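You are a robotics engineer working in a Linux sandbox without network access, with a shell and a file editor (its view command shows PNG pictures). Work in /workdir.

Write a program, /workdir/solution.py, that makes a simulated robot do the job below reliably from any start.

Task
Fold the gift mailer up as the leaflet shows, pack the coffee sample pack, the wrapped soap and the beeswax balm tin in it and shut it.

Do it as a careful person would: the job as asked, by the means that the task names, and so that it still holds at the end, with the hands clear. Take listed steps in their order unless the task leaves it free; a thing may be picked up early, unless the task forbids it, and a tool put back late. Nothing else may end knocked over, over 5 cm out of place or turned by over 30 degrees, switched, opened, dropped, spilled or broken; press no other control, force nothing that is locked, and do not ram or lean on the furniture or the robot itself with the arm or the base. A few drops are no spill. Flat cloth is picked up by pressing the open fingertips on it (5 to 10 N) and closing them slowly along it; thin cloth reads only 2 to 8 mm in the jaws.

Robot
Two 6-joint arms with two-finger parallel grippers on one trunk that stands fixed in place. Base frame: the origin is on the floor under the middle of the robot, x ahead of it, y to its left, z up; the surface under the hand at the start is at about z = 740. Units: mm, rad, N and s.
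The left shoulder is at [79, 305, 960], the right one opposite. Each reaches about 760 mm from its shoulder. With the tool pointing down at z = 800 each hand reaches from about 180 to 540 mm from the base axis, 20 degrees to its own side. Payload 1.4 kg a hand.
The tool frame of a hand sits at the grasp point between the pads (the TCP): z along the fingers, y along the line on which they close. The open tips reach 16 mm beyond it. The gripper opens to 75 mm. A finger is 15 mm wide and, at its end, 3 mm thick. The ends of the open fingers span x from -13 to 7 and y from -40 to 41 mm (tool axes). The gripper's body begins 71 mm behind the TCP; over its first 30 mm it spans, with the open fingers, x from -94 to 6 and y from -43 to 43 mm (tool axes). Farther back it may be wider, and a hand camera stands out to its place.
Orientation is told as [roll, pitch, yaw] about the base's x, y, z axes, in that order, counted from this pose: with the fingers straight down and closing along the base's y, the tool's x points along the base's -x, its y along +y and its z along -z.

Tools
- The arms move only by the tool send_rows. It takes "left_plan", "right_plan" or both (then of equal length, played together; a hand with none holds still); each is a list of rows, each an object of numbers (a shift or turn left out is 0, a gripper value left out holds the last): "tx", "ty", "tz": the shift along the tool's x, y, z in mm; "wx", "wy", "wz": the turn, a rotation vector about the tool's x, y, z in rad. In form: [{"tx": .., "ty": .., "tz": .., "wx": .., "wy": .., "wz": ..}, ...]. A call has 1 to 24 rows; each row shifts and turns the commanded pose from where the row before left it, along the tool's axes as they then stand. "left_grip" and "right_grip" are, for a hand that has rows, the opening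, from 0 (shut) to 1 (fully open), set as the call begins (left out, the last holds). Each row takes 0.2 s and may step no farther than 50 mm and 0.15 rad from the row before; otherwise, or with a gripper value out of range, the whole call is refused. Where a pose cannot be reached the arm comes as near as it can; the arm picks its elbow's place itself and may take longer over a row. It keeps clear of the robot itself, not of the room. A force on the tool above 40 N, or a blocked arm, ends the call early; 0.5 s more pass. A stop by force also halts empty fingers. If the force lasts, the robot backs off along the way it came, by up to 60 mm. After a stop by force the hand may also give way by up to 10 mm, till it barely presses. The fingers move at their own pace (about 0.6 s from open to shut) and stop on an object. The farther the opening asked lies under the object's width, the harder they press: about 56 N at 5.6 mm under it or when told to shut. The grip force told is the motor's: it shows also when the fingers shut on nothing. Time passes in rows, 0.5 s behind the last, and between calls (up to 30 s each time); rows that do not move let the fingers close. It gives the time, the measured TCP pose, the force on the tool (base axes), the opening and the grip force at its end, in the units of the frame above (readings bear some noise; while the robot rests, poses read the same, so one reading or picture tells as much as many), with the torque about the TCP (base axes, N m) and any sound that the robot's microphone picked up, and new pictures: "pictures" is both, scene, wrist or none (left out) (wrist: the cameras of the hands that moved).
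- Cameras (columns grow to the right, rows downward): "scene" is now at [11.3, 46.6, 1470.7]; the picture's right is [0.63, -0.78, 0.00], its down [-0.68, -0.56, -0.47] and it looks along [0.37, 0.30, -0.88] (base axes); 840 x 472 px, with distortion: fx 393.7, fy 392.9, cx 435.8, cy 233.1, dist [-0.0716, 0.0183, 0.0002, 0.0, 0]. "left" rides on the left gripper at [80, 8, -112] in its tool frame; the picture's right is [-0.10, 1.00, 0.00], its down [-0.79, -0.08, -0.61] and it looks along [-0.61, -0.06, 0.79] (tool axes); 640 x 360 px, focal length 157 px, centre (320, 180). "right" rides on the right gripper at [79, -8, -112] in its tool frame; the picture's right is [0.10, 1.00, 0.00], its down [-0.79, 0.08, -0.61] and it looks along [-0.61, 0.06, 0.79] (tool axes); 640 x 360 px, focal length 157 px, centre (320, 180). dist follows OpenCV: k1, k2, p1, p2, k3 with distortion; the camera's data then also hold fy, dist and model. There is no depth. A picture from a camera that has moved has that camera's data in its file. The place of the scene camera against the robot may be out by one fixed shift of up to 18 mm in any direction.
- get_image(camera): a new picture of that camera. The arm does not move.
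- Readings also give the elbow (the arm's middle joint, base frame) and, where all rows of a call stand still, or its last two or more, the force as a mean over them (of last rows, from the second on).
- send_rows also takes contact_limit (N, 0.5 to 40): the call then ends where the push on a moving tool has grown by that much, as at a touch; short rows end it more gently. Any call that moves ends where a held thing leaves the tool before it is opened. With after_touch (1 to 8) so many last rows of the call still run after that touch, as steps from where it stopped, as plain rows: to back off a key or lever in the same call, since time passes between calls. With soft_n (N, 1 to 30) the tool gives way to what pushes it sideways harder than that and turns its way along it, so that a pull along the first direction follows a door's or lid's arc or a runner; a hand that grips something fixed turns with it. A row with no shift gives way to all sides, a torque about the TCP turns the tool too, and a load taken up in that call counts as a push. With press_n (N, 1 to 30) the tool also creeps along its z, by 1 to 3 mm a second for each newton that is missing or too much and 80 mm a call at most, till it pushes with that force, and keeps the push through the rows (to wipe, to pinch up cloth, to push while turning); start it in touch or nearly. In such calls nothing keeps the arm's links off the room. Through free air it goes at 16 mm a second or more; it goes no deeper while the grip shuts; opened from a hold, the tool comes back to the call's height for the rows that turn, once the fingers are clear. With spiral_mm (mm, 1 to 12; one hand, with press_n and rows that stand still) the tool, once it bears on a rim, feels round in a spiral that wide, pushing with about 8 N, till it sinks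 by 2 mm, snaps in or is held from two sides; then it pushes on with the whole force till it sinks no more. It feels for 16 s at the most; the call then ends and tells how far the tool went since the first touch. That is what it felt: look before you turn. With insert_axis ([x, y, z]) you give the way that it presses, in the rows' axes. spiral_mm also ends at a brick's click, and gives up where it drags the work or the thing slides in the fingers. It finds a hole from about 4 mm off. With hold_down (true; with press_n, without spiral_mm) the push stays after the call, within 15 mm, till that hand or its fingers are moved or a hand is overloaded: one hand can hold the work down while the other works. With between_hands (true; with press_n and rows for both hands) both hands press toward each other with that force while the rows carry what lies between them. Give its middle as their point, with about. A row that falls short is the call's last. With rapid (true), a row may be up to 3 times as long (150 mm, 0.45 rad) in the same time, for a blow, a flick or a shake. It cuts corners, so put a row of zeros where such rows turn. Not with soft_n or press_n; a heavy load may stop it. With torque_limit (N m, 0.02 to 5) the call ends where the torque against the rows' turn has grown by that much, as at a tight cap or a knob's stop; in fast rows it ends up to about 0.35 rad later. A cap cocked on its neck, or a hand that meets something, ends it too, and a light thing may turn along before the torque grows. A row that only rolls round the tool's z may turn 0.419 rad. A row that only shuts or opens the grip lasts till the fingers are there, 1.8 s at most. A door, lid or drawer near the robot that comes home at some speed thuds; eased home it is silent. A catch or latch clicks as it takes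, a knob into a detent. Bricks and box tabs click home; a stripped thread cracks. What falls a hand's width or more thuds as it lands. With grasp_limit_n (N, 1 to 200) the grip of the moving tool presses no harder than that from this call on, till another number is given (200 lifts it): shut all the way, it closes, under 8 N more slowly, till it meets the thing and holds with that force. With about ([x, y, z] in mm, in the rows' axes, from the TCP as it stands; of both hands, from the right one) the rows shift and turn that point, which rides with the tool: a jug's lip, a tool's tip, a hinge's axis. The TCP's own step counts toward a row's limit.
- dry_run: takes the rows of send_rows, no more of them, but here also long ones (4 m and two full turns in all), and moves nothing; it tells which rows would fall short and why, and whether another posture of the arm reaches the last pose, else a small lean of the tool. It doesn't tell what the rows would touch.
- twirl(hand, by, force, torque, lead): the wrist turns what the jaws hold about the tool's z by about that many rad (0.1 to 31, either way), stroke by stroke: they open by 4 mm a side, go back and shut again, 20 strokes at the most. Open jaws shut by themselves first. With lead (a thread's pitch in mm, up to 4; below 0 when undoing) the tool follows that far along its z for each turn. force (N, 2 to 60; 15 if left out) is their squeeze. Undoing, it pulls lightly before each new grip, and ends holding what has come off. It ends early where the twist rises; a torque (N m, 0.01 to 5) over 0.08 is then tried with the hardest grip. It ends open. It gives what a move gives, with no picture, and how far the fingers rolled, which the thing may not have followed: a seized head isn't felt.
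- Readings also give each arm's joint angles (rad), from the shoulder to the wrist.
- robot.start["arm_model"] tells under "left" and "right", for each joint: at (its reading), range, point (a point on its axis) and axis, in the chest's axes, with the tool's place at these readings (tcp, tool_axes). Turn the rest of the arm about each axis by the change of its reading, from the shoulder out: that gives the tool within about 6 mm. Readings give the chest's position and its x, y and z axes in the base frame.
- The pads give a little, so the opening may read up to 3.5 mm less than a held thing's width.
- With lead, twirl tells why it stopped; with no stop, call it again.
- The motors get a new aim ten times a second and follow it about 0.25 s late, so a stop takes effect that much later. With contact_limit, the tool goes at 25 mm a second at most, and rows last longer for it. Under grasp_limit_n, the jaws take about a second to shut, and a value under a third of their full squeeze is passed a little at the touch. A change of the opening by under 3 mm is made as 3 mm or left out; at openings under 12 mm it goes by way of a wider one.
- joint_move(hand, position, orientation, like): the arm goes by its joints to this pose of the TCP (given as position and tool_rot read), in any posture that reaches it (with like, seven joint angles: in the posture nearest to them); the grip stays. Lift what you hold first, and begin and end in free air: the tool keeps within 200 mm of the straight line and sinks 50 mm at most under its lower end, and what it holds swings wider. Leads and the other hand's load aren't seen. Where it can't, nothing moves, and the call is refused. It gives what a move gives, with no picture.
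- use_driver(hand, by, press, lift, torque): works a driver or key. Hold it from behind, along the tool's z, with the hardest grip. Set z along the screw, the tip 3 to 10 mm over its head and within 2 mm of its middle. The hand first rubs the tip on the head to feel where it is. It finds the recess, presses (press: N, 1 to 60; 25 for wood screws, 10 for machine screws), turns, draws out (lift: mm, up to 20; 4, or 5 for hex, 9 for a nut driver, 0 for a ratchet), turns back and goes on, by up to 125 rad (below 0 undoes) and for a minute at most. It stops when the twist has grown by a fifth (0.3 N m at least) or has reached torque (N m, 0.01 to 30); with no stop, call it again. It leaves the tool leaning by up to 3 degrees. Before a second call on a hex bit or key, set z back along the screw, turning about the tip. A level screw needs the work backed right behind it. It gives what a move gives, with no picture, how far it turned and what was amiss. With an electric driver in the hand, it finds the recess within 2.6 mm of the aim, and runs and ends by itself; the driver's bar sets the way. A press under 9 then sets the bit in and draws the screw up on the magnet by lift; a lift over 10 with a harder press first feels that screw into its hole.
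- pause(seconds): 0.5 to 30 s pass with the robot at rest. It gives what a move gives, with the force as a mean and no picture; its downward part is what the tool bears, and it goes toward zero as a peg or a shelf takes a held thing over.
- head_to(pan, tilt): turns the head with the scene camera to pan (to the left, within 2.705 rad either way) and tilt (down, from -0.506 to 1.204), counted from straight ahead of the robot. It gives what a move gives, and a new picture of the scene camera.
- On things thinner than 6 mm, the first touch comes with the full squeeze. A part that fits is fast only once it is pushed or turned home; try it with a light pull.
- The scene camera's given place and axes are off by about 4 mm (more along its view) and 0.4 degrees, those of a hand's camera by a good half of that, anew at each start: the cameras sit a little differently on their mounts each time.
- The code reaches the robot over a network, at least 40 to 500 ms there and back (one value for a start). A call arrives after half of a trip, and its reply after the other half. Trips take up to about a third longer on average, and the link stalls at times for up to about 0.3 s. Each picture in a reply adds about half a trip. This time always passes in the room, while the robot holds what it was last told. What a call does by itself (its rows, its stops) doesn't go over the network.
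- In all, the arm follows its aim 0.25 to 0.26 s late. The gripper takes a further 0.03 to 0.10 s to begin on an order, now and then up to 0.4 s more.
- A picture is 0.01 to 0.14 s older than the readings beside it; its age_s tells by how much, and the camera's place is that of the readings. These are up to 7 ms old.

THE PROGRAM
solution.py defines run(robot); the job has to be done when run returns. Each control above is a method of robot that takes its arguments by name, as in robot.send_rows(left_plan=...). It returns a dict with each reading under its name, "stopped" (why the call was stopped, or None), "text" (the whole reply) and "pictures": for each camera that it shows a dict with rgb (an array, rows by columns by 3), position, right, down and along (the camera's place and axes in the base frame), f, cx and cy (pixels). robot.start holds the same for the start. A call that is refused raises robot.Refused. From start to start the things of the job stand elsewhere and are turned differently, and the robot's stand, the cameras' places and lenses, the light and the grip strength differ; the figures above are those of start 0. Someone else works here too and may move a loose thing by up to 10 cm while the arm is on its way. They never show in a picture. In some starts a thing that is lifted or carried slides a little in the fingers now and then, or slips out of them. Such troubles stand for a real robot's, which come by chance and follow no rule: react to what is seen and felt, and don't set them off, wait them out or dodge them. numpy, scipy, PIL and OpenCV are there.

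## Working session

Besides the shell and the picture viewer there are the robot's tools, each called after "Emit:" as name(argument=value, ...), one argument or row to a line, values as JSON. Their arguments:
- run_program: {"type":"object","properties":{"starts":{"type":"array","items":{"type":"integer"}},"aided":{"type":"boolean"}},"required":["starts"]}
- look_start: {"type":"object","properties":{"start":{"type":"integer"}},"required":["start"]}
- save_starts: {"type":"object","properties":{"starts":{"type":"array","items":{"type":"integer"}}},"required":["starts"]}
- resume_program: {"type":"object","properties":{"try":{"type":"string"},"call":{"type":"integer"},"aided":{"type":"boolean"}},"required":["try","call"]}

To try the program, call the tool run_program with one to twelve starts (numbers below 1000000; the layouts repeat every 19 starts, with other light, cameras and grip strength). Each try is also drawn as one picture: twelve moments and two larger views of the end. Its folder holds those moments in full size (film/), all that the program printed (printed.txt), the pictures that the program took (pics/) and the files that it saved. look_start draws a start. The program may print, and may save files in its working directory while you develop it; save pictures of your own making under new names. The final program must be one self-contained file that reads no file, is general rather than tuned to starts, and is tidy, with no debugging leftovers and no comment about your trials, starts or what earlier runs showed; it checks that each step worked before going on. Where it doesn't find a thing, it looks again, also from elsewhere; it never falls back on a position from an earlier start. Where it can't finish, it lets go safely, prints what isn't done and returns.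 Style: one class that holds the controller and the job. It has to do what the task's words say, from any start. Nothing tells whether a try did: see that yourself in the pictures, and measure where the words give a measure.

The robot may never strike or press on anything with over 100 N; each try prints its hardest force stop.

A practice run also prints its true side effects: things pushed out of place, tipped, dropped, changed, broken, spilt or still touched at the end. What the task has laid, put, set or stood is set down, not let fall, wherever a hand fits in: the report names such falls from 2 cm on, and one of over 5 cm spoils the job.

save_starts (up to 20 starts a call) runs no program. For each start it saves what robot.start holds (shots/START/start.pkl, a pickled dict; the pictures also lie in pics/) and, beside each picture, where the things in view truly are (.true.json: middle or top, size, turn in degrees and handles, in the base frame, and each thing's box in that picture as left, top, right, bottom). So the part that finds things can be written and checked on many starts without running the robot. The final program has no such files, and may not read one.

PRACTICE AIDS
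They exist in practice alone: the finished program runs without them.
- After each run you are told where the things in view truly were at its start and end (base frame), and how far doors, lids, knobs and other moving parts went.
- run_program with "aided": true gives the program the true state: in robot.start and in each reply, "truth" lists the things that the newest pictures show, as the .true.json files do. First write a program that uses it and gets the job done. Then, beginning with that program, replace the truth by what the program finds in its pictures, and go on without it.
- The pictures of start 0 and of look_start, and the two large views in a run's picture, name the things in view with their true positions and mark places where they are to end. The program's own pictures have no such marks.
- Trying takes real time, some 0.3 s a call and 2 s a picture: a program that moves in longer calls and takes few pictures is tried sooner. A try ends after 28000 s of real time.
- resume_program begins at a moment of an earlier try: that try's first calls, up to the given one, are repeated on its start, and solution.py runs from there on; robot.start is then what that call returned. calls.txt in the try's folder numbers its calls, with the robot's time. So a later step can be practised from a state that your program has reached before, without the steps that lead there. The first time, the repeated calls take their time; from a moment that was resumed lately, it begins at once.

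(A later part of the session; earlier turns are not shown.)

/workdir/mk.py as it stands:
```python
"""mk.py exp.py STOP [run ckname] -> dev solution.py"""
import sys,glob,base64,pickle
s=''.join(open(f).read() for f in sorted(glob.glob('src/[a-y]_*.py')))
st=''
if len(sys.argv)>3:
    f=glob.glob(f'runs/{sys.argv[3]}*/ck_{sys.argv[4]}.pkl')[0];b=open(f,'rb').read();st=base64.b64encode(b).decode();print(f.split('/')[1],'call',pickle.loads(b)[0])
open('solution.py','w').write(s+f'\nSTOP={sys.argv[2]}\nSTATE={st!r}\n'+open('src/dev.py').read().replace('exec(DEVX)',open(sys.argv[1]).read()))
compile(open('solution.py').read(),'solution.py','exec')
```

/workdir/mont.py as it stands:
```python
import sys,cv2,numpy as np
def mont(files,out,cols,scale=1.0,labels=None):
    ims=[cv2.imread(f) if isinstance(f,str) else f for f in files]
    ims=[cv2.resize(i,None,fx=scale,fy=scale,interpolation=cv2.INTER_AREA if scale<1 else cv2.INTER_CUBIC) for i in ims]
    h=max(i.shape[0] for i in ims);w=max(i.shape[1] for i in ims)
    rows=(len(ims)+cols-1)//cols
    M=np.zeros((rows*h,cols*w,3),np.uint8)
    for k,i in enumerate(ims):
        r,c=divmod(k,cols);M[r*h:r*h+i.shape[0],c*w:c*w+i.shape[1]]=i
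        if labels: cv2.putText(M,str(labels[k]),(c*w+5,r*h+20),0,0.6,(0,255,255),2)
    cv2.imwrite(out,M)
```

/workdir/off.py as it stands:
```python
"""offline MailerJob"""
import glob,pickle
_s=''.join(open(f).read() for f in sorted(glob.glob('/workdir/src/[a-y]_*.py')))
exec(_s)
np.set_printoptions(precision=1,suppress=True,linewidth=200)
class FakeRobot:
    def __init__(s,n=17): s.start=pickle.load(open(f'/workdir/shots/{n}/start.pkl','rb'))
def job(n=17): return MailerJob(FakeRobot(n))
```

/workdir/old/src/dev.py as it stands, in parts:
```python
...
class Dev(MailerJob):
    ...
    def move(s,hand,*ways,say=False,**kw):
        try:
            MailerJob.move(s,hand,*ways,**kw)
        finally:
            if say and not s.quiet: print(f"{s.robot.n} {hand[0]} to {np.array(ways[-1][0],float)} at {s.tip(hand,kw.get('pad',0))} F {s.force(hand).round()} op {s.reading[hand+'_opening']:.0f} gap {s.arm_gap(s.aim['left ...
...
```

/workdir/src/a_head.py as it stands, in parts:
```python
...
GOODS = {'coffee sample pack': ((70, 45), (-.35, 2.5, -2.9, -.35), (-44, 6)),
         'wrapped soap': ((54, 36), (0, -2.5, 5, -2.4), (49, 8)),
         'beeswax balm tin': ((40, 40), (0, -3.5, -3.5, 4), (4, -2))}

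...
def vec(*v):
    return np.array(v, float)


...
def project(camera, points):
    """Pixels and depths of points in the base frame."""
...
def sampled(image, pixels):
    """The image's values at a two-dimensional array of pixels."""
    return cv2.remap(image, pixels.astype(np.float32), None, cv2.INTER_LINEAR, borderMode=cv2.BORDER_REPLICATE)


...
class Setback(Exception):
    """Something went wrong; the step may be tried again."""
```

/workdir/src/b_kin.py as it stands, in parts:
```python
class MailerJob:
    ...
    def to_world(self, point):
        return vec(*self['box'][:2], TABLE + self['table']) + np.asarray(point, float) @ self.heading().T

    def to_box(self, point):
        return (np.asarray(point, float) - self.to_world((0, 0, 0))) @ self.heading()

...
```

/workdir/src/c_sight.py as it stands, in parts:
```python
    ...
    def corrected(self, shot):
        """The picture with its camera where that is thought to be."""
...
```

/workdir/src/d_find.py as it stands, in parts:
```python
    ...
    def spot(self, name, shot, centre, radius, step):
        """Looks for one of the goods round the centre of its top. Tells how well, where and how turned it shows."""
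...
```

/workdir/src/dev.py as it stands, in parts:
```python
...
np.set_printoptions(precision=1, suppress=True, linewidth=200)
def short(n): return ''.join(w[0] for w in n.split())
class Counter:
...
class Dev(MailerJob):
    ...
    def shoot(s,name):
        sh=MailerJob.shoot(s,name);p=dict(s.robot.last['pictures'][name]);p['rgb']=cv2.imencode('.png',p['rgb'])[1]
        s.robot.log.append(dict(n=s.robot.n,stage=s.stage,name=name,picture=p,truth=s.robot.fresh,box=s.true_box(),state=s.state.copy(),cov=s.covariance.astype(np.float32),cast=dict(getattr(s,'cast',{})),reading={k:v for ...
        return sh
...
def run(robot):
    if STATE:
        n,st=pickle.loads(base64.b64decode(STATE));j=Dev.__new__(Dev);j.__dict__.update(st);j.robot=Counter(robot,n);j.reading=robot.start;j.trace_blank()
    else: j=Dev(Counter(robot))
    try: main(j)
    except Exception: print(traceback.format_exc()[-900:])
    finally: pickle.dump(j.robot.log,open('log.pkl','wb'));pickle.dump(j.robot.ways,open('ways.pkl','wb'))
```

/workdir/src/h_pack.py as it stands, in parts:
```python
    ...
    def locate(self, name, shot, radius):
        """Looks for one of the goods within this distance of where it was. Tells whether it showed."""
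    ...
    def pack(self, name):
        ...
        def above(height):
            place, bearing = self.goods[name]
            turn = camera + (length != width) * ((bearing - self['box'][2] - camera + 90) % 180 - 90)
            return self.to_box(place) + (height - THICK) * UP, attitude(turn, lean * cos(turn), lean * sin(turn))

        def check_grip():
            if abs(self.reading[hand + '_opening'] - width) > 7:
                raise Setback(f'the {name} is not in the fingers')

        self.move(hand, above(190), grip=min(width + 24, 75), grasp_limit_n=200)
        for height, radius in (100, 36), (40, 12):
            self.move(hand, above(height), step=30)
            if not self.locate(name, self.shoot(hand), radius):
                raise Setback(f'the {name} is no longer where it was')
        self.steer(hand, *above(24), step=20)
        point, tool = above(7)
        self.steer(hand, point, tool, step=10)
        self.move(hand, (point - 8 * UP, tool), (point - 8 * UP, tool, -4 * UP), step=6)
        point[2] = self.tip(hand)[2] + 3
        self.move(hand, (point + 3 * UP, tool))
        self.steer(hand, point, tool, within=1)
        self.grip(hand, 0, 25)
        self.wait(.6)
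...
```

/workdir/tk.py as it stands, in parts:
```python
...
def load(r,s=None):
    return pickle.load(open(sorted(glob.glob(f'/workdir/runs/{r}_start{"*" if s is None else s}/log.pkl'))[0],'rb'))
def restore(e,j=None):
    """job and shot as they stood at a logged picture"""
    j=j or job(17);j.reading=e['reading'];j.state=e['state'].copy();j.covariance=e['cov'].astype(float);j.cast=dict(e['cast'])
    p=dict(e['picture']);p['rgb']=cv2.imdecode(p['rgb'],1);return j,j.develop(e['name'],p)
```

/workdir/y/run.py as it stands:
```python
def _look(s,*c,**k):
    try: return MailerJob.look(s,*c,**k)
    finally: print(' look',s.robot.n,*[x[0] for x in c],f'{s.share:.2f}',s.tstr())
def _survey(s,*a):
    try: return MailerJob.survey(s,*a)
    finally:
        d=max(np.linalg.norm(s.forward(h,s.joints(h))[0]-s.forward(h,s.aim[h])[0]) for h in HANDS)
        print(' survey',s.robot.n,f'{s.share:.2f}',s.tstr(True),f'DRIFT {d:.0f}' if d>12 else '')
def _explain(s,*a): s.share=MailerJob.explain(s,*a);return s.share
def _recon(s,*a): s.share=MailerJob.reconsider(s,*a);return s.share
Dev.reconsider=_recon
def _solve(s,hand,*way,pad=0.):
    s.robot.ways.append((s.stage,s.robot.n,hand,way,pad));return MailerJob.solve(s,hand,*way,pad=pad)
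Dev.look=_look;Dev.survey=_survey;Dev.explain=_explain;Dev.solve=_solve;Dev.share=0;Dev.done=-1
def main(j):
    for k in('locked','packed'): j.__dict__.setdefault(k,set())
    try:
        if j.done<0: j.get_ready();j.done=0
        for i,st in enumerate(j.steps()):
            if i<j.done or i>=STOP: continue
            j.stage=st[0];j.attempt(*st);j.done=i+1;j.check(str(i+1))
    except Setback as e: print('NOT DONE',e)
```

View /workdir/runs/084_start5/film.png

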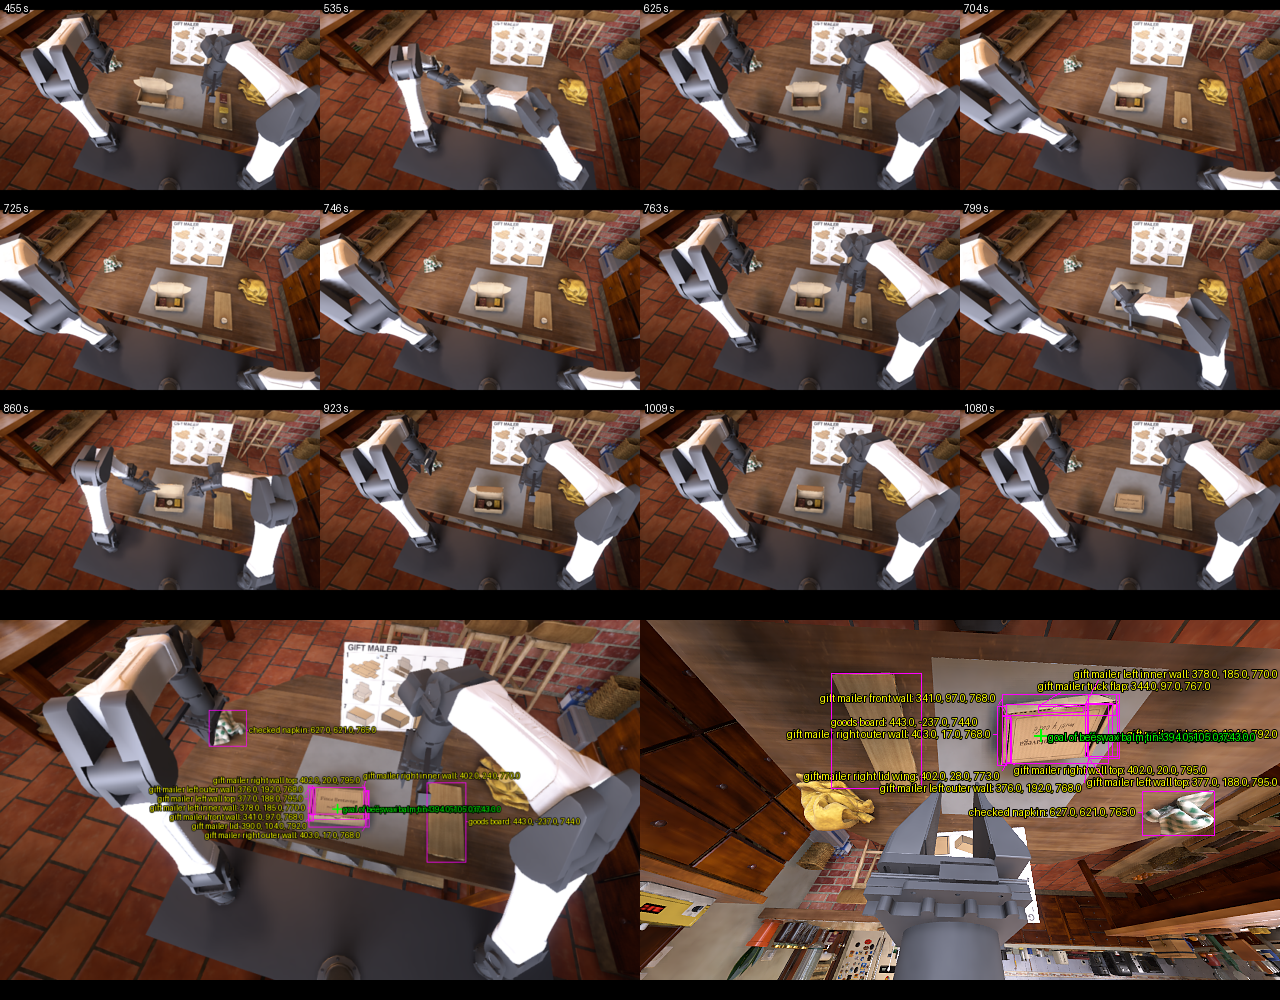

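```bash
cd /workdir && cat > t27.py <<'E'
from tk import *
L=load('084',5);g='beeswax balm tin'
for e in L:
    if e['n'] in(372,375,377,448):
        j,sh=restore(e);c=vec(362,-246,765) if e['n']<440 else j.to_world((4,-2,20));o=[]
        for w in ((0,-3.5,-3.5,4),(1.2,-3,-3,3.9),(2,-3,-3,3.7),(2.5,-2,-2,2.4)):
            GOODS[g]=((40,40),w,0);s,p,b=j.spot(g,sh,c,20,1.);o.append(f'{s:.2f} {j.to_box(p)[:2]}')
        t=sampled(sh['tones'],project(j.corrected(sh),p+np.array([[(x,y,0) for x in range(-12,13,4) for y in range(-12,13,4)]]))[0])[0]
        print(e['n'],e['name'],*o,np.median(t,0).round(2).tolist(),sep=' | ')
E
python t27.py
```

```text
372 | scene | 0.84 [ 330.1 -104.7] | 0.85 [ 331.3 -103.9] | 0.80 [ 330.3 -103.8] | 0.64 [ 330.3 -103.8] | [-0.009999999776482582, 0.44999998807907104, 0.4000000059604645]
375 | right | 0.60 [ 338.  -106.1] | 0.85 [ 337.2 -105. ] | 0.83 [ 337.2 -105. ] | 0.79 [ 337.2 -105. ] | [0.23000000417232513, 0.5299999713897705, 0.44999998807907104]
377 | right | 0.52 [ 342.6 -108.9] | 0.83 [ 340.8 -107.6] | 0.81 [ 340.8 -107.6] | 0.73 [ 340.8 -107.6] | [0.1599999964237213, 0.5600000023841858, 0.4699999988079071]
448 | scene | 0.61 [2.1 4.4] | 0.82 [2.1 4.4] | 0.69 [2.1 4.4] | 0.44 [2.2 5.4] | [0.009999999776482582, 0.5, 0.44999998807907104]
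```

```bash
cd /workdir && python - <<'E'
def sub(f,a,b):
    s=open(f).read();assert s.count(a)==1,(f,a,s.count(a));open(f,'w').write(s.replace(a,b))
sub('src/a_head.py',"(0, -3.5, -3.5, 4)","(1.2, -3, -3, 3.9)")
sub('src/h_pack.py','''        for height, radius in (100, 36), (40, 12):
            self.move(hand, above(height), step=30)
            if not self.locate(name, self.shoot(hand), radius):
                raise Setback(f'the {name} is no longer where it was')
''','''        self.move(hand, above(100), step=30)
        if not self.locate(name, self.shoot(hand), 36):
            raise Setback(f'the {name} is no longer where it was')
        self.move(hand, above(40), step=30)
        if self.spot(name, self.shoot(hand), self.goods[name][0], 8, 1.)[0] < .55:
            raise Setback(f'the {name} has been moved')
''')
sub('src/dev.py',"def short(n)","""_print=print
def print(*a,**k):
    t=' '.join(map(str,a))
    with open('dev.txt','a') as f: f.write(t+'\\n')
    if t.startswith(('Trying','NOT','Traceback','Not','DONE')) or 'Error' in t: _print(t)
def short(n)""")
sub('y/run.py',"    except Setback as e: print('NOT DONE',e)","        print('DONE',j.robot.n,j.reading['t'])\n    except Setback as e: print('NOT DONE',e)")
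E
python mk.py y/run.py 14
```

```text
(no output)
```

Emit:
run_program(
  starts=[1,2,3,8,12,16],
  aided=true,
)

```text
start 1: the program ran to its end; ended at 410 s after 231 calls; force stops 0; side effects: none; picture: runs/085_start1/film.png
truly, at the start (base frame, mm): gift mailer middle [327.0, 201.0, 741.0], turned -146.0 degrees; coffee sample pack middle [460.0, -103.0, 756.0], turned -82.0 degrees; gift mailer inside top [329.0, 197.0, 743.0], turned -146.0 degrees; wrapped soap middle [374.0, -114.0, 756.0], turned -82.0 degrees; beeswax balm tin middle [302.0, -124.0, 756.0], turned -82.0 degrees; gift mailer front wall middle [285.0, 263.0, 741.0], turned to 0.0 degrees (shut 90.0, open 0.0); gift mailer back wall middle [369.0, 138.0, 741.0], turned to -0.0 degrees (shut 90.0, open 0.0); gift mailer left outer wall middle [423.0, 264.0, 741.0], turned to -0.0 degrees (shut 90.0, open 0.0); gift mailer left front ear middle [374.0, 321.0, 741.0], turned to -0.0 degrees (shut 90.0, open 0.0); gift mailer left back ear middle [456.0, 198.0, 741.0], turned to 0.0 degrees (shut 90.0, open 0.0); gift mailer right outer wall middle [231.0, 137.0, 741.0], turned to -0.0 degrees (shut 90.0, open 0.0); gift mailer left wall top middle [448.0, 281.0, 741.0], turned to -0.0 degrees (shut 90.0, open 0.0); gift mailer right front ear middle [198.0, 204.0, 741.0], turned to -0.0 degrees (shut 90.0, open 0.0); gift mailer right back ear middle [280.0, 80.0, 741.0], turned to 0.0 degrees (shut 90.0, open 0.0); gift mailer lid middle [410.0, 76.0, 741.0], turned to -0.0 degrees (shut 90.0, open 0.0); gift mailer right wall top middle [206.0, 120.0, 741.0], turned to -0.0 degrees (shut 90.0, open 0.0)
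truly, at the end (base frame, mm): gift mailer middle [359.0, 246.0, 787.0], turned -119.0 degrees; coffee sample pack middle [460.0, -103.0, 756.0], turned -82.0 degrees; gift mailer inside top [361.0, 244.0, 784.0], turned -119.0 degrees; wrapped soap middle [374.0, -114.0, 756.0], turned -82.0 degrees; beeswax balm tin middle [302.0, -124.0, 756.0], turned -82.0 degrees; gift mailer left front ear middle [412.0, 337.0, 846.0], turned to -0.9 degrees (shut 90.0, open 0.0); gift mailer left inner wall middle [443.0, 398.0, 787.0], turned to 0.0 degrees (shut 90.0, open 0.0); gift mailer left outer wall middle [415.0, 346.0, 787.0], turned to 0.1 degrees (shut 90.0, open 0.0); gift mailer front wall middle [361.0, 244.0, 846.0], turned to 80.4 degrees (shut 90.0, open 0.0); goods board middle [386.0, -113.0, 744.0], turned -82.0 degrees; gift mailer right front ear middle [309.0, 152.0, 846.0], turned to -0.8 degrees (shut 90.0, open 0.0); gift mailer right inner wall middle [275.0, 93.0, 788.0], turned to 0.0 degrees (shut 90.0, open 0.0); gift mailer left back ear middle [449.0, 317.0, 742.0], turned to -0.1 degrees (shut 90.0, open 0.0); gift mailer right wall top middle [289.0, 119.0, 787.0], turned to 0.0 degrees (shut 90.0, open 0.0); gift mailer right outer wall middle [303.0, 145.0, 787.0], turned to 1.0 degrees (shut 90.0, open 0.0); gift mailer right lid wing middle [417.0, 104.0, 742.0], turned to 0.1 degrees (shut 90.0, open 0.0)
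truly, parts that move: gift mailer front wall turns from 90 (shut) to 0 (open) degrees: 0 at the start, 0 to 138.1 on the way, 80.4 at the end; gift mailer back wall turns from 90 (shut) to 0 (open) degrees: -0 at the start, -0 to 133.1 on the way, 66.9 at the end; gift mailer left outer wall turns from 90 (shut) to 0 (open) degrees: -0 at the start, -0.1 to 0.2 on the way, 0.1 at the end; gift mailer left front ear turns from 90 (shut) to 0 (open) degrees: -0 at the start, -4.7 to 0.2 on the way, -0.9 at the end; gift mailer left back ear turns from 90 (shut) to 0 (open) degrees: 0 at the start, -0.1 to 0.1 on the way, -0.1 at the end; gift mailer right outer wall turns from 90 (shut) to 0 (open) degrees: -0 at the start, -0 to 1.2 on the way, 1 at the end; gift mailer left wall top turns from 90 (shut) to 0 (open) degrees: -0 at the start, -0.1 to -0 on the way, -0 at the end; gift mailer right front ear turns from 90 (shut) to 0 (open) degrees: -0 at the start, -4.7 to 0.2 on the way, -0.8 at the end
Trying again to prise up the front wall: the edge of the front wall is not in the fingers.
Trying again to prise up the front wall: the edge of the front wall is not in the fingers.
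Trying again to prise up the front wall: the edge of the front wall is not in the fingers.
Trying again to fold in the right ears: the mailer does not show where it should be.
NOT DONE the mailer is not to be seen

start 2: the program ran to its end; ended at 487 s after 254 calls; force stops 1, the hardest at 40 N; side effects: none; picture: runs/085_start2/film.png
truly, at the start (base frame, mm): gift mailer middle [369.0, 198.0, 741.0], turned -104.0 degrees; coffee sample pack middle [403.0, -112.0, 756.0], turned -2.0 degrees; gift mailer inside top [373.0, 197.0, 743.0], turned -104.0 degrees; wrapped soap middle [400.0, -199.0, 756.0], turned -2.0 degrees; beeswax balm tin middle [398.0, -272.0, 756.0], turned -2.0 degrees; gift mailer right outer wall middle [342.0, 86.0, 741.0], turned to -0.0 degrees (shut 90.0, open 0.0); gift mailer right front ear middle [272.0, 113.0, 741.0], turned to -0.0 degrees (shut 90.0, open 0.0); gift mailer right wall top middle [335.0, 58.0, 741.0], turned to -0.0 degrees (shut 90.0, open 0.0); gift mailer right inner wall middle [328.0, 29.0, 741.0], turned to 0.0 degrees (shut 90.0, open 0.0); goods board middle [400.0, -187.0, 744.0], turned -2.0 degrees; gift mailer right back ear middle [416.0, 77.0, 741.0], turned to 0.0 degrees (shut 90.0, open 0.0); gift mailer front wall middle [296.0, 216.0, 741.0], turned to 0.0 degrees (shut 90.0, open 0.0); gift mailer back wall middle [443.0, 180.0, 741.0], turned to -0.0 degrees (shut 90.0, open 0.0); gift mailer right lid wing middle [492.0, 69.0, 741.0], turned to 0.0 degrees (shut 90.0, open 0.0); gift mailer lid middle [515.0, 162.0, 741.0], turned to -0.0 degrees (shut 90.0, open 0.0); gift mailer left front ear middle [323.0, 319.0, 741.0], turned to -0.0 degrees (shut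 90.0, open 0.0)
truly, at the end (base frame, mm): gift mailer middle [419.0, 205.0, 741.0], turned -82.0 degrees; coffee sample pack middle [403.0, -112.0, 756.0], turned -2.0 degrees; gift mailer inside top [423.0, 205.0, 743.0], turned -82.0 degrees; wrapped soap middle [400.0, -199.0, 756.0], turned -2.0 degrees; beeswax balm tin middle [398.0, -272.0, 756.0], turned -2.0 degrees; gift mailer left lid wing middle [505.0, 313.0, 829.0], turned to 0.1 degrees (shut 90.0, open 0.0); gift mailer left inner wall middle [396.0, 377.0, 742.0], turned to -0.0 degrees (shut 90.0, open 0.0); gift mailer left front ear middle [352.0, 303.0, 766.0], turned to -1.0 degrees (shut 90.0, open 0.0); gift mailer left wall top middle [400.0, 348.0, 742.0], turned to -0.0 degrees (shut 90.0, open 0.0); goods board middle [400.0, -187.0, 744.0], turned -2.0 degrees; gift mailer left back ear middle [466.0, 318.0, 763.0], turned to -1.0 degrees (shut 90.0, open 0.0); gift mailer left outer wall middle [404.0, 319.0, 742.0], turned to 0.1 degrees (shut 90.0, open 0.0); gift mailer right inner wall middle [443.0, 33.0, 742.0], turned to 0.0 degrees (shut 90.0, open 0.0); gift mailer tuck flap middle [542.0, 222.0, 892.0], turned to 26.3 degrees (shut 90.0, open 0.0); gift mailer right front ear middle [399.0, 109.0, 769.0], turned to 70.3 degrees (shut 90.0, open 0.0); gift mailer right wall top middle [439.0, 61.0, 742.0], turned to 0.1 degrees (shut 90.0, open 0.0)
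truly, parts that move: gift mailer right outer wall turns from 90 (shut) to 0 (open) degrees: -0 at the start, -0 to 0.4 on the way, 0 at the end; gift mailer right front ear turns from 90 (shut) to 0 (open) degrees: -0 at the start, -6.8 to 130.7 on the way, 70.3 at the end; gift mailer right wall top turns from 90 (shut) to 0 (open) degrees: -0 at the start, -0.1 to 0.1 on the way, 0.1 at the end; gift mailer right inner wall turns from 90 (shut) to 0 (open) degrees: 0 at the start, 0 to 0.1 on the way, 0 at the end; gift mailer right back ear turns from 90 (shut) to 0 (open) degrees: 0 at the start, -1 to 112.6 on the way, 66 at the end; gift mailer front wall turns from 90 (shut) to 0 (open) degrees: 0 at the start, 0 to 139.7 on the way, 80.9 at the end; gift mailer back wall turns from 90 (shut) to 0 (open) degrees: -0 at the start, -0 to 135 on the way, 59.8 at the end; gift mailer right lid wing turns from 90 (shut) to 0 (open) degrees: 0 at the start, 0 to 0 on the way, 0 at the end
NOT DONE could not fold in the right ears

start 3: the program ran to its end; ended at 974 s after 614 calls; force stops 1, the hardest at 40 N; side effects: none; picture: runs/085_start3/film.png
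truly, at the start (base frame, mm): gift mailer middle [430.0, 204.0, 741.0], turned 165.0 degrees; coffee sample pack middle [562.0, -87.0, 756.0], turned -76.0 degrees; gift mailer inside top [429.0, 200.0, 743.0], turned 165.0 degrees; wrapped soap middle [477.0, -108.0, 756.0], turned -76.0 degrees; beeswax balm tin middle [407.0, -126.0, 756.0], turned -76.0 degrees; gift mailer right back ear middle [309.0, 159.0, 741.0], turned to 0.0 degrees (shut 90.0, open 0.0); gift mailer right outer wall middle [319.0, 233.0, 741.0], turned to -0.0 degrees (shut 90.0, open 0.0); gift mailer back wall middle [411.0, 131.0, 741.0], turned to -0.0 degrees (shut 90.0, open 0.0); gift mailer right wall top middle [290.0, 241.0, 741.0], turned to -0.0 degrees (shut 90.0, open 0.0); gift mailer right lid wing middle [300.0, 83.0, 741.0], turned to 0.0 degrees (shut 90.0, open 0.0); gift mailer right inner wall middle [262.0, 248.0, 741.0], turned to -0.0 degrees (shut 90.0, open 0.0); gift mailer lid middle [393.0, 60.0, 741.0], turned to -0.0 degrees (shut 90.0, open 0.0); gift mailer right front ear middle [346.0, 303.0, 741.0], turned to -0.0 degrees (shut 90.0, open 0.0); gift mailer front wall middle [449.0, 277.0, 741.0], turned to 0.0 degrees (shut 90.0, open 0.0); gift mailer left back ear middle [514.0, 106.0, 741.0], turned to 0.0 degrees (shut 90.0, open 0.0); gift mailer left outer wall middle [541.0, 175.0, 741.0], turned to -0.0 degrees (shut 90.0, open 0.0)
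truly, at the end (base frame, mm): gift mailer inside top [399.0, 104.0, 743.0], turned -82.0 degrees; gift mailer right wall top middle [407.0, 19.0, 795.0], turned to 81.7 degrees (shut 90.0, open 0.0); gift mailer right lid wing middle [407.0, 27.0, 773.0], turned to 88.8 degrees (shut 90.0, open 0.0); gift mailer right outer wall middle [407.0, 16.0, 768.0], turned to 89.5 degrees (shut 90.0, open 0.0); gift mailer right inner wall middle [406.0, 23.0, 770.0], turned to 97.5 degrees (shut 90.0, open 0.0); gift mailer lid middle [396.0, 103.0, 792.0], turned to 91.4 degrees (shut 90.0, open 0.0); gift mailer front wall middle [346.0, 96.0, 768.0], turned to 89.2 degrees (shut 90.0, open 0.0); gift mailer tuck flap middle [349.0, 97.0, 767.0], turned to 88.1 degrees (shut 90.0, open 0.0); goods board middle [489.0, -105.0, 744.0], turned -76.0 degrees; gift mailer back wall middle [443.0, 110.0, 768.0], turned to 91.2 degrees (shut 90.0, open 0.0); gift mailer left wall top middle [383.0, 188.0, 794.0], turned to 94.7 degrees (shut 90.0, open 0.0); gift mailer left lid wing middle [386.0, 180.0, 773.0], turned to 90.4 degrees (shut 90.0, open 0.0); gift mailer left inner wall middle [384.0, 184.0, 768.0], turned to 84.5 degrees (shut 90.0, open 0.0); gift mailer left outer wall middle [383.0, 191.0, 768.0], turned to 89.5 degrees (shut 90.0, open 0.0); yellow t-shirt middle [637.0, -335.0, 773.0], its own corners (two of the hem, then the upper outer ends) [[640.0, -401.0, 741.0], [642.0, -345.0, 741.0], [735.0, -307.0, 741.0], [559.0, -393.0, 746.0]], the middle of its top edge [643.0, -253.0, 742.0], 20% lying open; checked napkin middle [627.0, 721.0, 765.0], its own corners [[596.0, 724.0, 741.0], [656.0, 648.0, 745.0], [702.0, 724.0, 779.0], [538.0, 753.0, 742.0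]], 20% lying open
truly, parts that move: gift mailer right back ear turns from 90 (shut) to 0 (open) degrees: 0 at the start, -1 to 131.4 on the way, 89.4 at the end; gift mailer right outer wall turns from 90 (shut) to 0 (open) degrees: -0 at the start, -0 to 90.5 on the way, 89.5 at the end; gift mailer back wall turns from 90 (shut) to 0 (open) degrees: -0 at the start, -0 to 138 on the way, 91.2 at the end; gift mailer right wall top turns from 90 (shut) to 0 (open) degrees: -0 at the start, -0 to 99.2 on the way, 81.7 at the end; gift mailer right lid wing turns from 90 (shut) to 0 (open) degrees: 0 at the start, -1.5 to 151 on the way, 88.8 at the end; gift mailer right inner wall turns from 90 (shut) to 0 (open) degrees: -0 at the start, -0 to 108.8 on the way, 97.5 at the end; gift mailer lid turns from 90 (shut) to 0 (open) degrees: -0 at the start, -0.6 to 91.5 on the way, 91.4 at the end; gift mailer right front ear turns from 90 (shut) to 0 (open) degrees: -0 at the start, -8.7 to 141 on the way, 89.4 at the end
DONE 614 973.8

start 8: the program ran to its end; ended at 557 s after 274 calls; force stops 0; side effects: none; picture: runs/085_start8/film.png
truly, at the start (base frame, mm): gift mailer middle [394.0, 220.0, 741.0], turned -130.0 degrees; coffee sample pack middle [405.0, -133.0, 756.0], turned 83.0 degrees; gift mailer inside top [397.0, 217.0, 743.0], turned -130.0 degrees; wrapped soap middle [491.0, -144.0, 756.0], turned 83.0 degrees; beeswax balm tin middle [563.0, -153.0, 756.0], turned 83.0 degrees; gift mailer right front ear middle [269.0, 186.0, 741.0], turned to -0.0 degrees (shut 90.0, open 0.0); gift mailer right outer wall middle [320.0, 132.0, 741.0], turned to -0.0 degrees (shut 90.0, open 0.0); gift mailer right wall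 top middle [301.0, 109.0, 741.0], turned to -0.0 degrees (shut 90.0, open 0.0); gift mailer right inner wall middle [282.0, 87.0, 741.0], turned to 0.0 degrees (shut 90.0, open 0.0); gift mailer front wall middle [337.0, 268.0, 741.0], turned to 0.0 degrees (shut 90.0, open 0.0); gift mailer right back ear middle [383.0, 91.0, 741.0], turned to 0.0 degrees (shut 90.0, open 0.0); gift mailer back wall middle [452.0, 171.0, 741.0], turned to -0.0 degrees (shut 90.0, open 0.0); gift mailer right lid wing middle [447.0, 50.0, 741.0], turned to 0.0 degrees (shut 90.0, open 0.0); gift mailer left front ear middle [406.0, 349.0, 741.0], turned to -0.0 degrees (shut 90.0, open 0.0); gift mailer left outer wall middle [468.0, 308.0, 741.0], turned to -0.0 degrees (shut 90.0, open 0.0); gift mailer lid middle [509.0, 124.0, 741.0], turned to -0.0 degrees (shut 90.0, open 0.0)
truly, at the end (base frame, mm): gift mailer middle [413.0, 209.0, 741.0], turned -83.0 degrees; coffee sample pack middle [405.0, -133.0, 756.0], turned 83.0 degrees; gift mailer inside top [416.0, 209.0, 743.0], turned -83.0 degrees; wrapped soap middle [491.0, -144.0, 756.0], turned 83.0 degrees; beeswax balm tin middle [563.0, -153.0, 756.0], turned 83.0 degrees; gift mailer left lid wing middle [499.0, 316.0, 829.0], turned to 0.2 degrees (shut 90.0, open 0.0); gift mailer left inner wall middle [390.0, 381.0, 742.0], turned to -0.1 degrees (shut 90.0, open 0.0); gift mailer left front ear middle [345.0, 307.0, 766.0], turned to -5.5 degrees (shut 90.0, open 0.0); gift mailer left wall top middle [394.0, 352.0, 742.0], turned to -0.1 degrees (shut 90.0, open 0.0); goods board middle [479.0, -143.0, 744.0], turned 83.0 degrees; gift mailer left back ear middle [460.0, 322.0, 763.0], turned to -1.2 degrees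 (shut 90.0, open 0.0); gift mailer left outer wall middle [398.0, 323.0, 742.0], turned to 0.1 degrees (shut 90.0, open 0.0); gift mailer right inner wall middle [435.0, 36.0, 742.0], turned to 0.0 degrees (shut 90.0, open 0.0); gift mailer right wall top middle [431.0, 65.0, 742.0], turned to 0.0 degrees (shut 90.0, open 0.0); gift mailer tuck flap middle [537.0, 224.0, 892.0], turned to 22.0 degrees (shut 90.0, open 0.0); gift mailer right front ear middle [392.0, 117.0, 770.0], turned to 81.5 degrees (shut 90.0, open 0.0)
truly, parts that move: gift mailer right front ear turns from 90 (shut) to 0 (open) degrees: -0 at the start, -16.8 to 140 on the way, 81.5 at the end; gift mailer right outer wall turns from 90 (shut) to 0 (open) degrees: -0 at the start, -0 to 1.9 on the way, 0 at the end; gift mailer right wall top turns from 90 (shut) to 0 (open) degrees: -0 at the start, -0 to 0.1 on the way, 0 at the end; gift mailer right inner wall turns from 90 (shut) to 0 (open) degrees: 0 at the start, 0 to 0 on the way, 0 at the end; gift mailer front wall turns from 90 (shut) to 0 (open) degrees: 0 at the start, 0 to 144 on the way, 81 at the end; gift mailer right back ear turns from 90 (shut) to 0 (open) degrees: 0 at the start, -1.3 to 116.9 on the way, 68.7 at the end; gift mailer back wall turns from 90 (shut) to 0 (open) degrees: -0 at the start, -0 to 136.3 on the way, 60.6 at the end; gift mailer right lid wing turns from 90 (shut) to 0 (open) degrees: 0 at the start, 0 to 0.1 on the way, 0.1 at the end
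Trying again to fold in the right ears: the mailer does not show where it should be.
Trying again to fold in the right ears: the mailer does not show where it should be.
NOT DONE could not fold in the right ears

start 12: the program ran to its end; ended at 779 s after 467 calls; force stops 0; side effects: none; picture: runs/085_start12/film.png
truly, at the start (base frame, mm): gift mailer middle [329.0, 52.0, 741.0], turned -40.0 degrees; coffee sample pack middle [513.0, -255.0, 756.0], turned -101.0 degrees; gift mailer inside top [332.0, 55.0, 743.0], turned -40.0 degrees; wrapped soap middle [428.0, -239.0, 756.0], turned -101.0 degrees; beeswax balm tin middle [356.0, -225.0, 756.0], turned -101.0 degrees; gift mailer front wall middle [281.0, -5.0, 741.0], turned to 0.0 degrees (shut 90.0, open 0.0); gift mailer left front ear middle [200.0, 64.0, 741.0], turned to -0.0 degrees (shut 90.0, open 0.0); gift mailer left outer wall middle [241.0, 126.0, 741.0], turned to -0.0 degrees (shut 90.0, open 0.0); gift mailer left wall top middle [218.0, 146.0, 741.0], turned to -0.0 degrees (shut 90.0, open 0.0); gift mailer back wall middle [378.0, 110.0, 741.0], turned to -0.0 degrees (shut 90.0, open 0.0); gift mailer left back ear middle [296.0, 177.0, 741.0], turned to 0.0 degrees (shut 90.0, open 0.0); gift mailer left inner wall middle [196.0, 164.0, 741.0], turned to -0.0 degrees (shut 90.0, open 0.0); gift mailer right front ear middle [362.0, -73.0, 741.0], turned to -0.0 degrees (shut 90.0, open 0.0); gift mailer right outer wall middle [417.0, -22.0, 741.0], turned to -0.0 degrees (shut 90.0, open 0.0); gift mailer right back ear middle [458.0, 40.0, 741.0], turned to 0.0 degrees (shut 90.0, open 0.0); gift mailer lid middle [426.0, 166.0, 741.0], turned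 to -0.0 degrees (shut 90.0, open 0.0)
truly, at the end (base frame, mm): gift mailer middle [411.0, 189.0, 741.0], turned -84.0 degrees; coffee sample pack middle [513.0, -255.0, 756.0], turned -101.0 degrees; gift mailer inside top [414.0, 190.0, 743.0], turned -84.0 degrees; wrapped soap middle [428.0, -239.0, 756.0], turned -101.0 degrees; beeswax balm tin middle [356.0, -225.0, 756.0], turned -101.0 degrees; gift mailer left lid wing middle [448.0, 290.0, 842.0], turned to -0.4 degrees (shut 90.0, open 0.0); gift mailer right lid wing middle [468.0, 99.0, 842.0], turned to -0.5 degrees (shut 90.0, open 0.0); gift mailer right inner wall middle [429.0, 21.0, 761.0], turned to -0.2 degrees (shut 90.0, open 0.0); gift mailer left wall top middle [401.0, 274.0, 795.0], turned to 81.8 degrees (shut 90.0, open 0.0); gift mailer tuck flap middle [447.0, 193.0, 910.0], turned to 24.4 degrees (shut 90.0, open 0.0); gift mailer right wall top middle [426.0, 46.0, 746.0], turned to 28.6 degrees (shut 90.0, open 0.0); gift mailer left outer wall middle [401.0, 277.0, 768.0], turned to 89.5 degrees (shut 90.0, open 0.0); gift mailer right front ear middle [391.0, 97.0, 767.0], turned to 77.5 degrees (shut 90.0, open 0.0); gift mailer left inner wall middle [402.0, 270.0, 770.0], turned to 97.4 degrees (shut 90.0, open 0.0); gift mailer right back ear middle [451.0, 98.0, 766.0], turned to 62.2 degrees (shut 90.0, open 0.0); gift mailer right outer wall middle [423.0, 75.0, 743.0], turned to 2.7 degrees (shut 90.0, open 0.0)
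truly, parts that move: gift mailer front wall turns from 90 (shut) to 0 (open) degrees: 0 at the start, 0 to 141.5 on the way, 88.8 at the end; gift mailer left front ear turns from 90 (shut) to 0 (open) degrees: -0 at the start, -10.5 to 142.3 on the way, 89.4 at the end; gift mailer left outer wall turns from 90 (shut) to 0 (open) degrees: -0 at the start, -0 to 90.5 on the way, 89.5 at the end; gift mailer left wall top turns from 90 (shut) to 0 (open) degrees: -0 at the start, -0 to 91 on the way, 81.8 at the end; gift mailer back wall turns from 90 (shut) to 0 (open) degrees: -0 at the start, -0 to 137.8 on the way, 90.2 at the end; gift mailer left back ear turns from 90 (shut) to 0 (open) degrees: 0 at the start, -4.6 to 138.3 on the way, 89.4 at the end; gift mailer left inner wall turns from 90 (shut) to 0 (open) degrees: -0 at the start, -0 to 108.4 on the way, 97.4 at the end; gift mailer right front ear turns from 90 (shut) to 0 (open) degrees: -0 at the start, -10.5 to 134.2 on the way, 77.5 at the end
NOT DONE could not roll the right side wall

start 16: the program ran to its end; ended at 452 s after 212 calls; force stops 0; side effects: none; picture: runs/085_start16/film.png
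truly, at the start (base frame, mm): gift mailer middle [337.0, 110.0, 741.0], turned 139.0 degrees; coffee sample pack middle [479.0, -204.0, 756.0], turned -86.0 degrees; gift mailer inside top [334.0, 106.0, 743.0], turned 139.0 degrees; wrapped soap middle [392.0, -211.0, 756.0], turned -86.0 degrees; beeswax balm tin middle [319.0, -217.0, 756.0], turned -86.0 degrees; gift mailer back wall middle [288.0, 52.0, 741.0], turned to -0.0 degrees (shut 90.0, open 0.0); goods board middle [404.0, -210.0, 744.0], turned -86.0 degrees; gift mailer left back ear middle [369.0, -16.0, 741.0], turned to 0.0 degrees (shut 90.0, open 0.0); gift mailer front wall middle [386.0, 167.0, 741.0], turned to 0.0 degrees (shut 90.0, open 0.0); gift mailer left outer wall middle [424.0, 35.0, 741.0], turned to -0.0 degrees (shut 90.0, open 0.0); gift mailer lid middle [240.0, -4.0, 741.0], turned to -0.0 degrees (shut 90.0, open 0.0); gift mailer right back ear middle [208.0, 122.0, 741.0], turned to 0.0 degrees (shut 90.0, open 0.0); gift mailer right outer wall middle [250.0, 184.0, 741.0], turned to -0.0 degrees (shut 90.0, open 0.0); gift mailer left wall top middle [447.0, 15.0, 741.0], turned to -0.0 degrees (shut 90.0, open 0.0); gift mailer left lid wing middle [312.0, -67.0, 741.0], turned to 0.0 degrees (shut 90.0, open 0.0); gift mailer left front ear middle [466.0, 97.0, 741.0], turned to -0.0 degrees (shut 90.0, open 0.0)
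truly, at the end (base frame, mm): gift mailer middle [402.0, 211.0, 741.0], turned -82.0 degrees; coffee sample pack middle [479.0, -204.0, 756.0], turned -86.0 degrees; gift mailer inside top [406.0, 212.0, 743.0], turned -82.0 degrees; wrapped soap middle [392.0, -211.0, 756.0], turned -86.0 degrees; beeswax balm tin middle [319.0, -217.0, 756.0], turned -86.0 degrees; gift mailer left lid wing middle [459.0, 316.0, 840.0], turned to 0.1 degrees (shut 90.0, open 0.0); gift mailer left inner wall middle [379.0, 384.0, 742.0], turned to 0.0 degrees (shut 90.0, open 0.0); gift mailer tuck flap middle [472.0, 221.0, 907.0], turned to 32.5 degrees (shut 90.0, open 0.0); gift mailer left front ear middle [333.0, 309.0, 766.0], turned to -12.8 degrees (shut 90.0, open 0.0); gift mailer left back ear middle [442.0, 324.0, 766.0], turned to -1.2 degrees (shut 90.0, open 0.0); gift mailer left wall top middle [383.0, 355.0, 742.0], turned to 0.0 degrees (shut 90.0, open 0.0); gift mailer right lid wing middle [484.0, 125.0, 840.0], turned to 0.1 degrees (shut 90.0, open 0.0); gift mailer left outer wall middle [386.0, 325.0, 742.0], turned to 0.1 degrees (shut 90.0, open 0.0); gift mailer right inner wall middle [425.0, 39.0, 743.0], turned to -0.0 degrees (shut 90.0, open 0.0); gift mailer right front ear middle [361.0, 99.0, 766.0], turned to -12.8 degrees (shut 90.0, open 0.0); gift mailer lid middle [472.0, 220.0, 840.0], turned to 2.1 degrees (shut 90.0, open 0.0)
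truly, parts that move: gift mailer back wall turns from 90 (shut) to 0 (open) degrees: -0 at the start, -0 to 135.2 on the way, 76.6 at the end; gift mailer left back ear turns from 90 (shut) to 0 (open) degrees: 0 at the start, -1.2 to 0.1 on the way, -1.2 at the end; gift mailer front wall turns from 90 (shut) to 0 (open) degrees: 0 at the start, 0 to 148.2 on the way, 87.2 at the end; gift mailer left outer wall turns from 90 (shut) to 0 (open) degrees: -0 at the start, -0 to 0.1 on the way, 0.1 at the end; gift mailer lid turns from 90 (shut) to 0 (open) degrees: -0 at the start, -4.1 to 26.6 on the way, 2.1 at the end; gift mailer right back ear turns from 90 (shut) to 0 (open) degrees: 0 at the start, -1.2 to 0.1 on the way, -1.2 at the end; gift mailer right outer wall turns from 90 (shut) to 0 (open) degrees: -0 at the start, -0 to 0.9 on the way, 0.8 at the end; gift mailer left wall top turns from 90 (shut) to 0 (open) degrees: -0 at the start, -0 to -0 on the way, 0 at the end
Trying again to fold in the right ears: the mailer is not to be seen.
NOT DONE the mailer is not to be seen
```

```bash
cd /workdir; ls -d runs/085*; for d in runs/085*; do echo $d; grep -c . $d/dev.txt; done
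```

```text
runs/085_start1
runs/085_start12
runs/085_start16
runs/085_start2
runs/085_start3
runs/085_start8
runs/085_start1
86
runs/085_start12
83
runs/085_start16
66
runs/085_start2
77
runs/085_start3
143
runs/085_start8
75
```

```bash
cd /workdir
f(){ grep -v '^drag' runs/085_start$1/dev.txt | cut -c1-135 | sed -n "$2"; }; echo S1; f 1 '/^tips/,$p' | grep -v '^ look.*1.00'; echo S16; f 16 '/checkpoint 2/,$p'; grep '^drag' runs/085_start16/dev.txt | sed 's/array//g' | cut -c1-150 | head -12
```

```text
S1
tips [-31.  -40.   -0.8] [ -31.2 -107.6   -4.5]
edge 52.7 46.4 15.0
Trying again to prise up the front wall: the edge of the front wall is not in the fingers.
 survey 96 0.99 box [360. 177.   0.] err [-4.7  5.4  0.2]  
 look 100 l r s 0.99 box [360. 177.  -0.] err [-5.3  5.5  0.4] 
 survey 108 0.98 box [371. 170.   4.] err [-4.4  5.   0.3]  
 look 110 l 0.99 box [371. 170.   4.] err [-4.8  4.3  0.7] 
tips [-31.5 -39.5   0.3] [ -31.6 -107.1   -3.6]
edge 52.7 45.4 14.4
Trying again to prise up the front wall: the edge of the front wall is not in the fingers.
 survey 122 0.98 box [370. 184.   3.] err [-4.9  4.9  0.9]  
 look 126 l r s 0.99 box [370. 184.   3.] err [-5.9  4.8  0.6] 
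 survey 135 0.98 box [378. 172.   6.] err [-5.6  5.   0. ]  
tips [-30.6 -39.6   0.5] [ -30.7 -107.2   -3.1]
edge 52.7 45.7 16.3
Trying again to prise up the front wall: the edge of the front wall is not in the fingers.
 survey 149 0.98 box [377. 181.   5.] err [-5.2  4.5  0.7]  
tips [-31.2 -39.8   0.7] [ -31.7 -107.4   -3. ]
edge 52.7 47.2 13.9
 survey 166 0.99 box [377. 180.   5.] err [-5.4  4.7  0.8] fw=25 
== checkpoint 1 166 box [377. 180.   5.] err [-5.4  4.7  0.8] fw=25
 look 168 l 0.99 box [377. 180.   5.] err [-6.2  4.4  0.6] 
tips [-21.2 190.6   0.9] [-21.2 252.4  -2.2]
edge 46.89999999999998 43.2 13.2
 look 178 l 0.99 box [377. 183.   5.] err [-6.9  5.   0.8] tf=25(20)
 survey 182 0.99 box [377. 183.   5.] err [-4.8  4.4  0.6] fw=25 tf=25 
== checkpoint 2 182 box [377. 183.   5.] err [-4.8  4.4  0.6] fw=25 tf=25
 look 184 l 0.99 box [377. 183.   5.] err [-5.9  4.9  0.8] 
 look 188 r 0.99 box [377. 183.   5.] err [-6.   4.2  0.4] 
 look 195 l 0.96 box [377. 184.   5.] err [-5.3  3.7  0.9] lfe=-2(-5) rfe=-2(-8)
 survey 209 0.97 box [368. 203.  15.] err [-4.5  5.2  0.4] fw=82 bw=75 tf=26 
== checkpoint 3 209 box [368. 203.  15.] err [-4.5  5.2  0.4] fw=82 bw=75 tf=26
 look 212 l 0.99 box [368. 203.  15.] err [-5.2  4.8  0.9] 
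 survey 222 0.60 box [416. 210. -84.] err [  -2.8    5.8 -179.9] tf=26 
 look 225 l 0.23 box [ 348.  248. -115.] err [  65.1  -32.5 -148.7] tilt 47 bw=66(75) tf=53(24)
Trying again to fold in the right ears: the mailer does not show where it should be.
 survey 231 0.41 box [ 365.  242. -119.] err [ 20.3 -39.    1. ] tilt 67 fw=80 
NOT DONE the mailer is not to be seen
S16
== checkpoint 2 125 box [379. 181.  12.] err [ 7.9 -5.7 -1.1] fw=25 tf=39(36)
 look 127 l 1.00 box [379. 181.  12.] err [ 7.3 -5.4 -0.6] 
 look 131 r 0.99 box [379. 181.  12.] err [ 7.3 -6.3 -0.9] 
 look 138 l 0.99 box [379. 182.  12.] err [ 6.7 -7.6 -0.6] 
 survey 152 0.96 box [368. 185.  22.] err [ 7.4 -5.2 -1.2] fw=88 bw=47(51) l=9(3) tf=39 lfe=-13(-9) 
 look 155 l 0.96 box [368. 185.  22.] err [ 7.2 -5.6 -0.9] l=9(5) lfe=-13(-9) rfe=-13(-4)
 survey 166 0.91 box [367. 185.   9.] err [ 6.3 -5.3 -1.2] fw=84(88) bw=46(50) l=9(5) tf=39 lfe=-13(-9) rfe=-13(-4) 
 look 168 l 0.91 box [367. 185.   9.] err [ 7.4 -5.4 -1.2] fw=84(88) lfe=-13(-9)
 look 172 r 0.97 box [366. 185.   8.] err [ 8.3 -4.6 -1. ] fw=84(87) bw=42(49) lfe=-13(-9) rfe=-13(-3)
 look 179 l 0.70 box [366. 185.   8.] err [ 7.  -5.3  0.2] fw=146(140) bw=34(49) tf=31(38) lfe=-24(-8) rfe=-24(-8)
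 survey 193 0.95 box [363. 202.  13.] err [ 7.6 -5.7 -1.3] fw=88 bw=77 l=2 tf=32 lfe=-13(-7) 
== checkpoint 3 193 box [363. 202.  13.] err [ 7.6 -5.7 -1.3] fw=88 bw=77 l=2 tf=32 lfe=-13(-7)
 look 196 l 0.99 box [363. 202.  13.] err [ 7.1 -6.1 -0.9] lfe=-13(-8) rfe=-13(-2)
 survey 206 0.46 box [402. 211. -82.] err [  5.3  -6.4 179.1] l=2 tf=32 lfe=-13(-8) rfe=-13(-2) 
Trying again to fold in the right ears: the mailer is not to be seen.
 survey 212 0.58 box [402. 211. -82.] err [  5.1  -6.9 178.9] l=2 tf=32 lfe=-13(-8) rfe=-13(-4) 
NOT DONE the mailer is not to be seen
drag {'left': ([ 1.8,  2.3, -0. ]), 'right': ([  4.1, -17.4,   0. ])} {'left': ([-1.3, -3.4, -6. ]), 'right': ([ 0.6,  3.6, -6. ])}
drag {'left': ([ 2.2,  2.8, -0. ]), 'right': ([  4.8, -17.5,   0. ])} {'left': ([-1. , -3.1, -6. ]), 'right': ([ 0.7,  2.1, -6. ])}
drag {'left': ([ 2.5,  3.1, -0. ]), 'right': ([  5. , -15.4,   0. ])} {'left': ([-0.6, -2.8, -6. ]), 'right': ([ 0.9,  0.6, -6. ])}
drag to [385.8 141.1  92.7] got [385.2 141.4  90.8]
drag {'left': ([ 1. ,  4.1, -0. ]), 'right': ([ 2. , -1.6,  0. ])} {'left': ([ 2.5, -2.6, -6. ]), 'right': ([-0.2,  3.6, -6. ])}
drag to [392.3 149.8  55.9] got [393.1 147.   54.7]
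drag {'left': ([ 1.2,  1.6, -0. ]), 'right': ([  5.3, -10.7,   0. ])} {'left': ([ 3., -2., -6.]), 'right': ([-0.5,  3.6, -6. ])}
drag {'left': ([ 0.8,  1.6, -0. ]), 'right': ([ 5.5, -8.5,  0. ])} {'left': ([ 3.2, -1.8, -6. ]), 'right': ([ 0.1,  2.2, -6. ])}
drag {'left': ([ 0.6,  1.6, -0. ]), 'right': ([ 4.8, -7.2,  0. ])} {'left': ([ 3.4, -1.5, -6. ]), 'right': ([ 0.7,  0.8, -6. ])}
drag to [405.7 146.   43.2] got [402.7 144.3  41.6]
drag {'left': ([ 2.9,  4.3, -0. ]), 'right': ([ 8.2, -6.6,  0. ])} {'left': ([ 3.5,  0.7, -6. ]), 'right': ([-2.4,  2.7, -6. ])}
drag {'left': ([ 1.2,  3.4, -0. ]), 'right': ([ 7.1, -5.7,  0. ])} {'left': ([ 3.9,  1.5, -6. ]), 'right': ([-1.2,  1.7, -6. ])}
```

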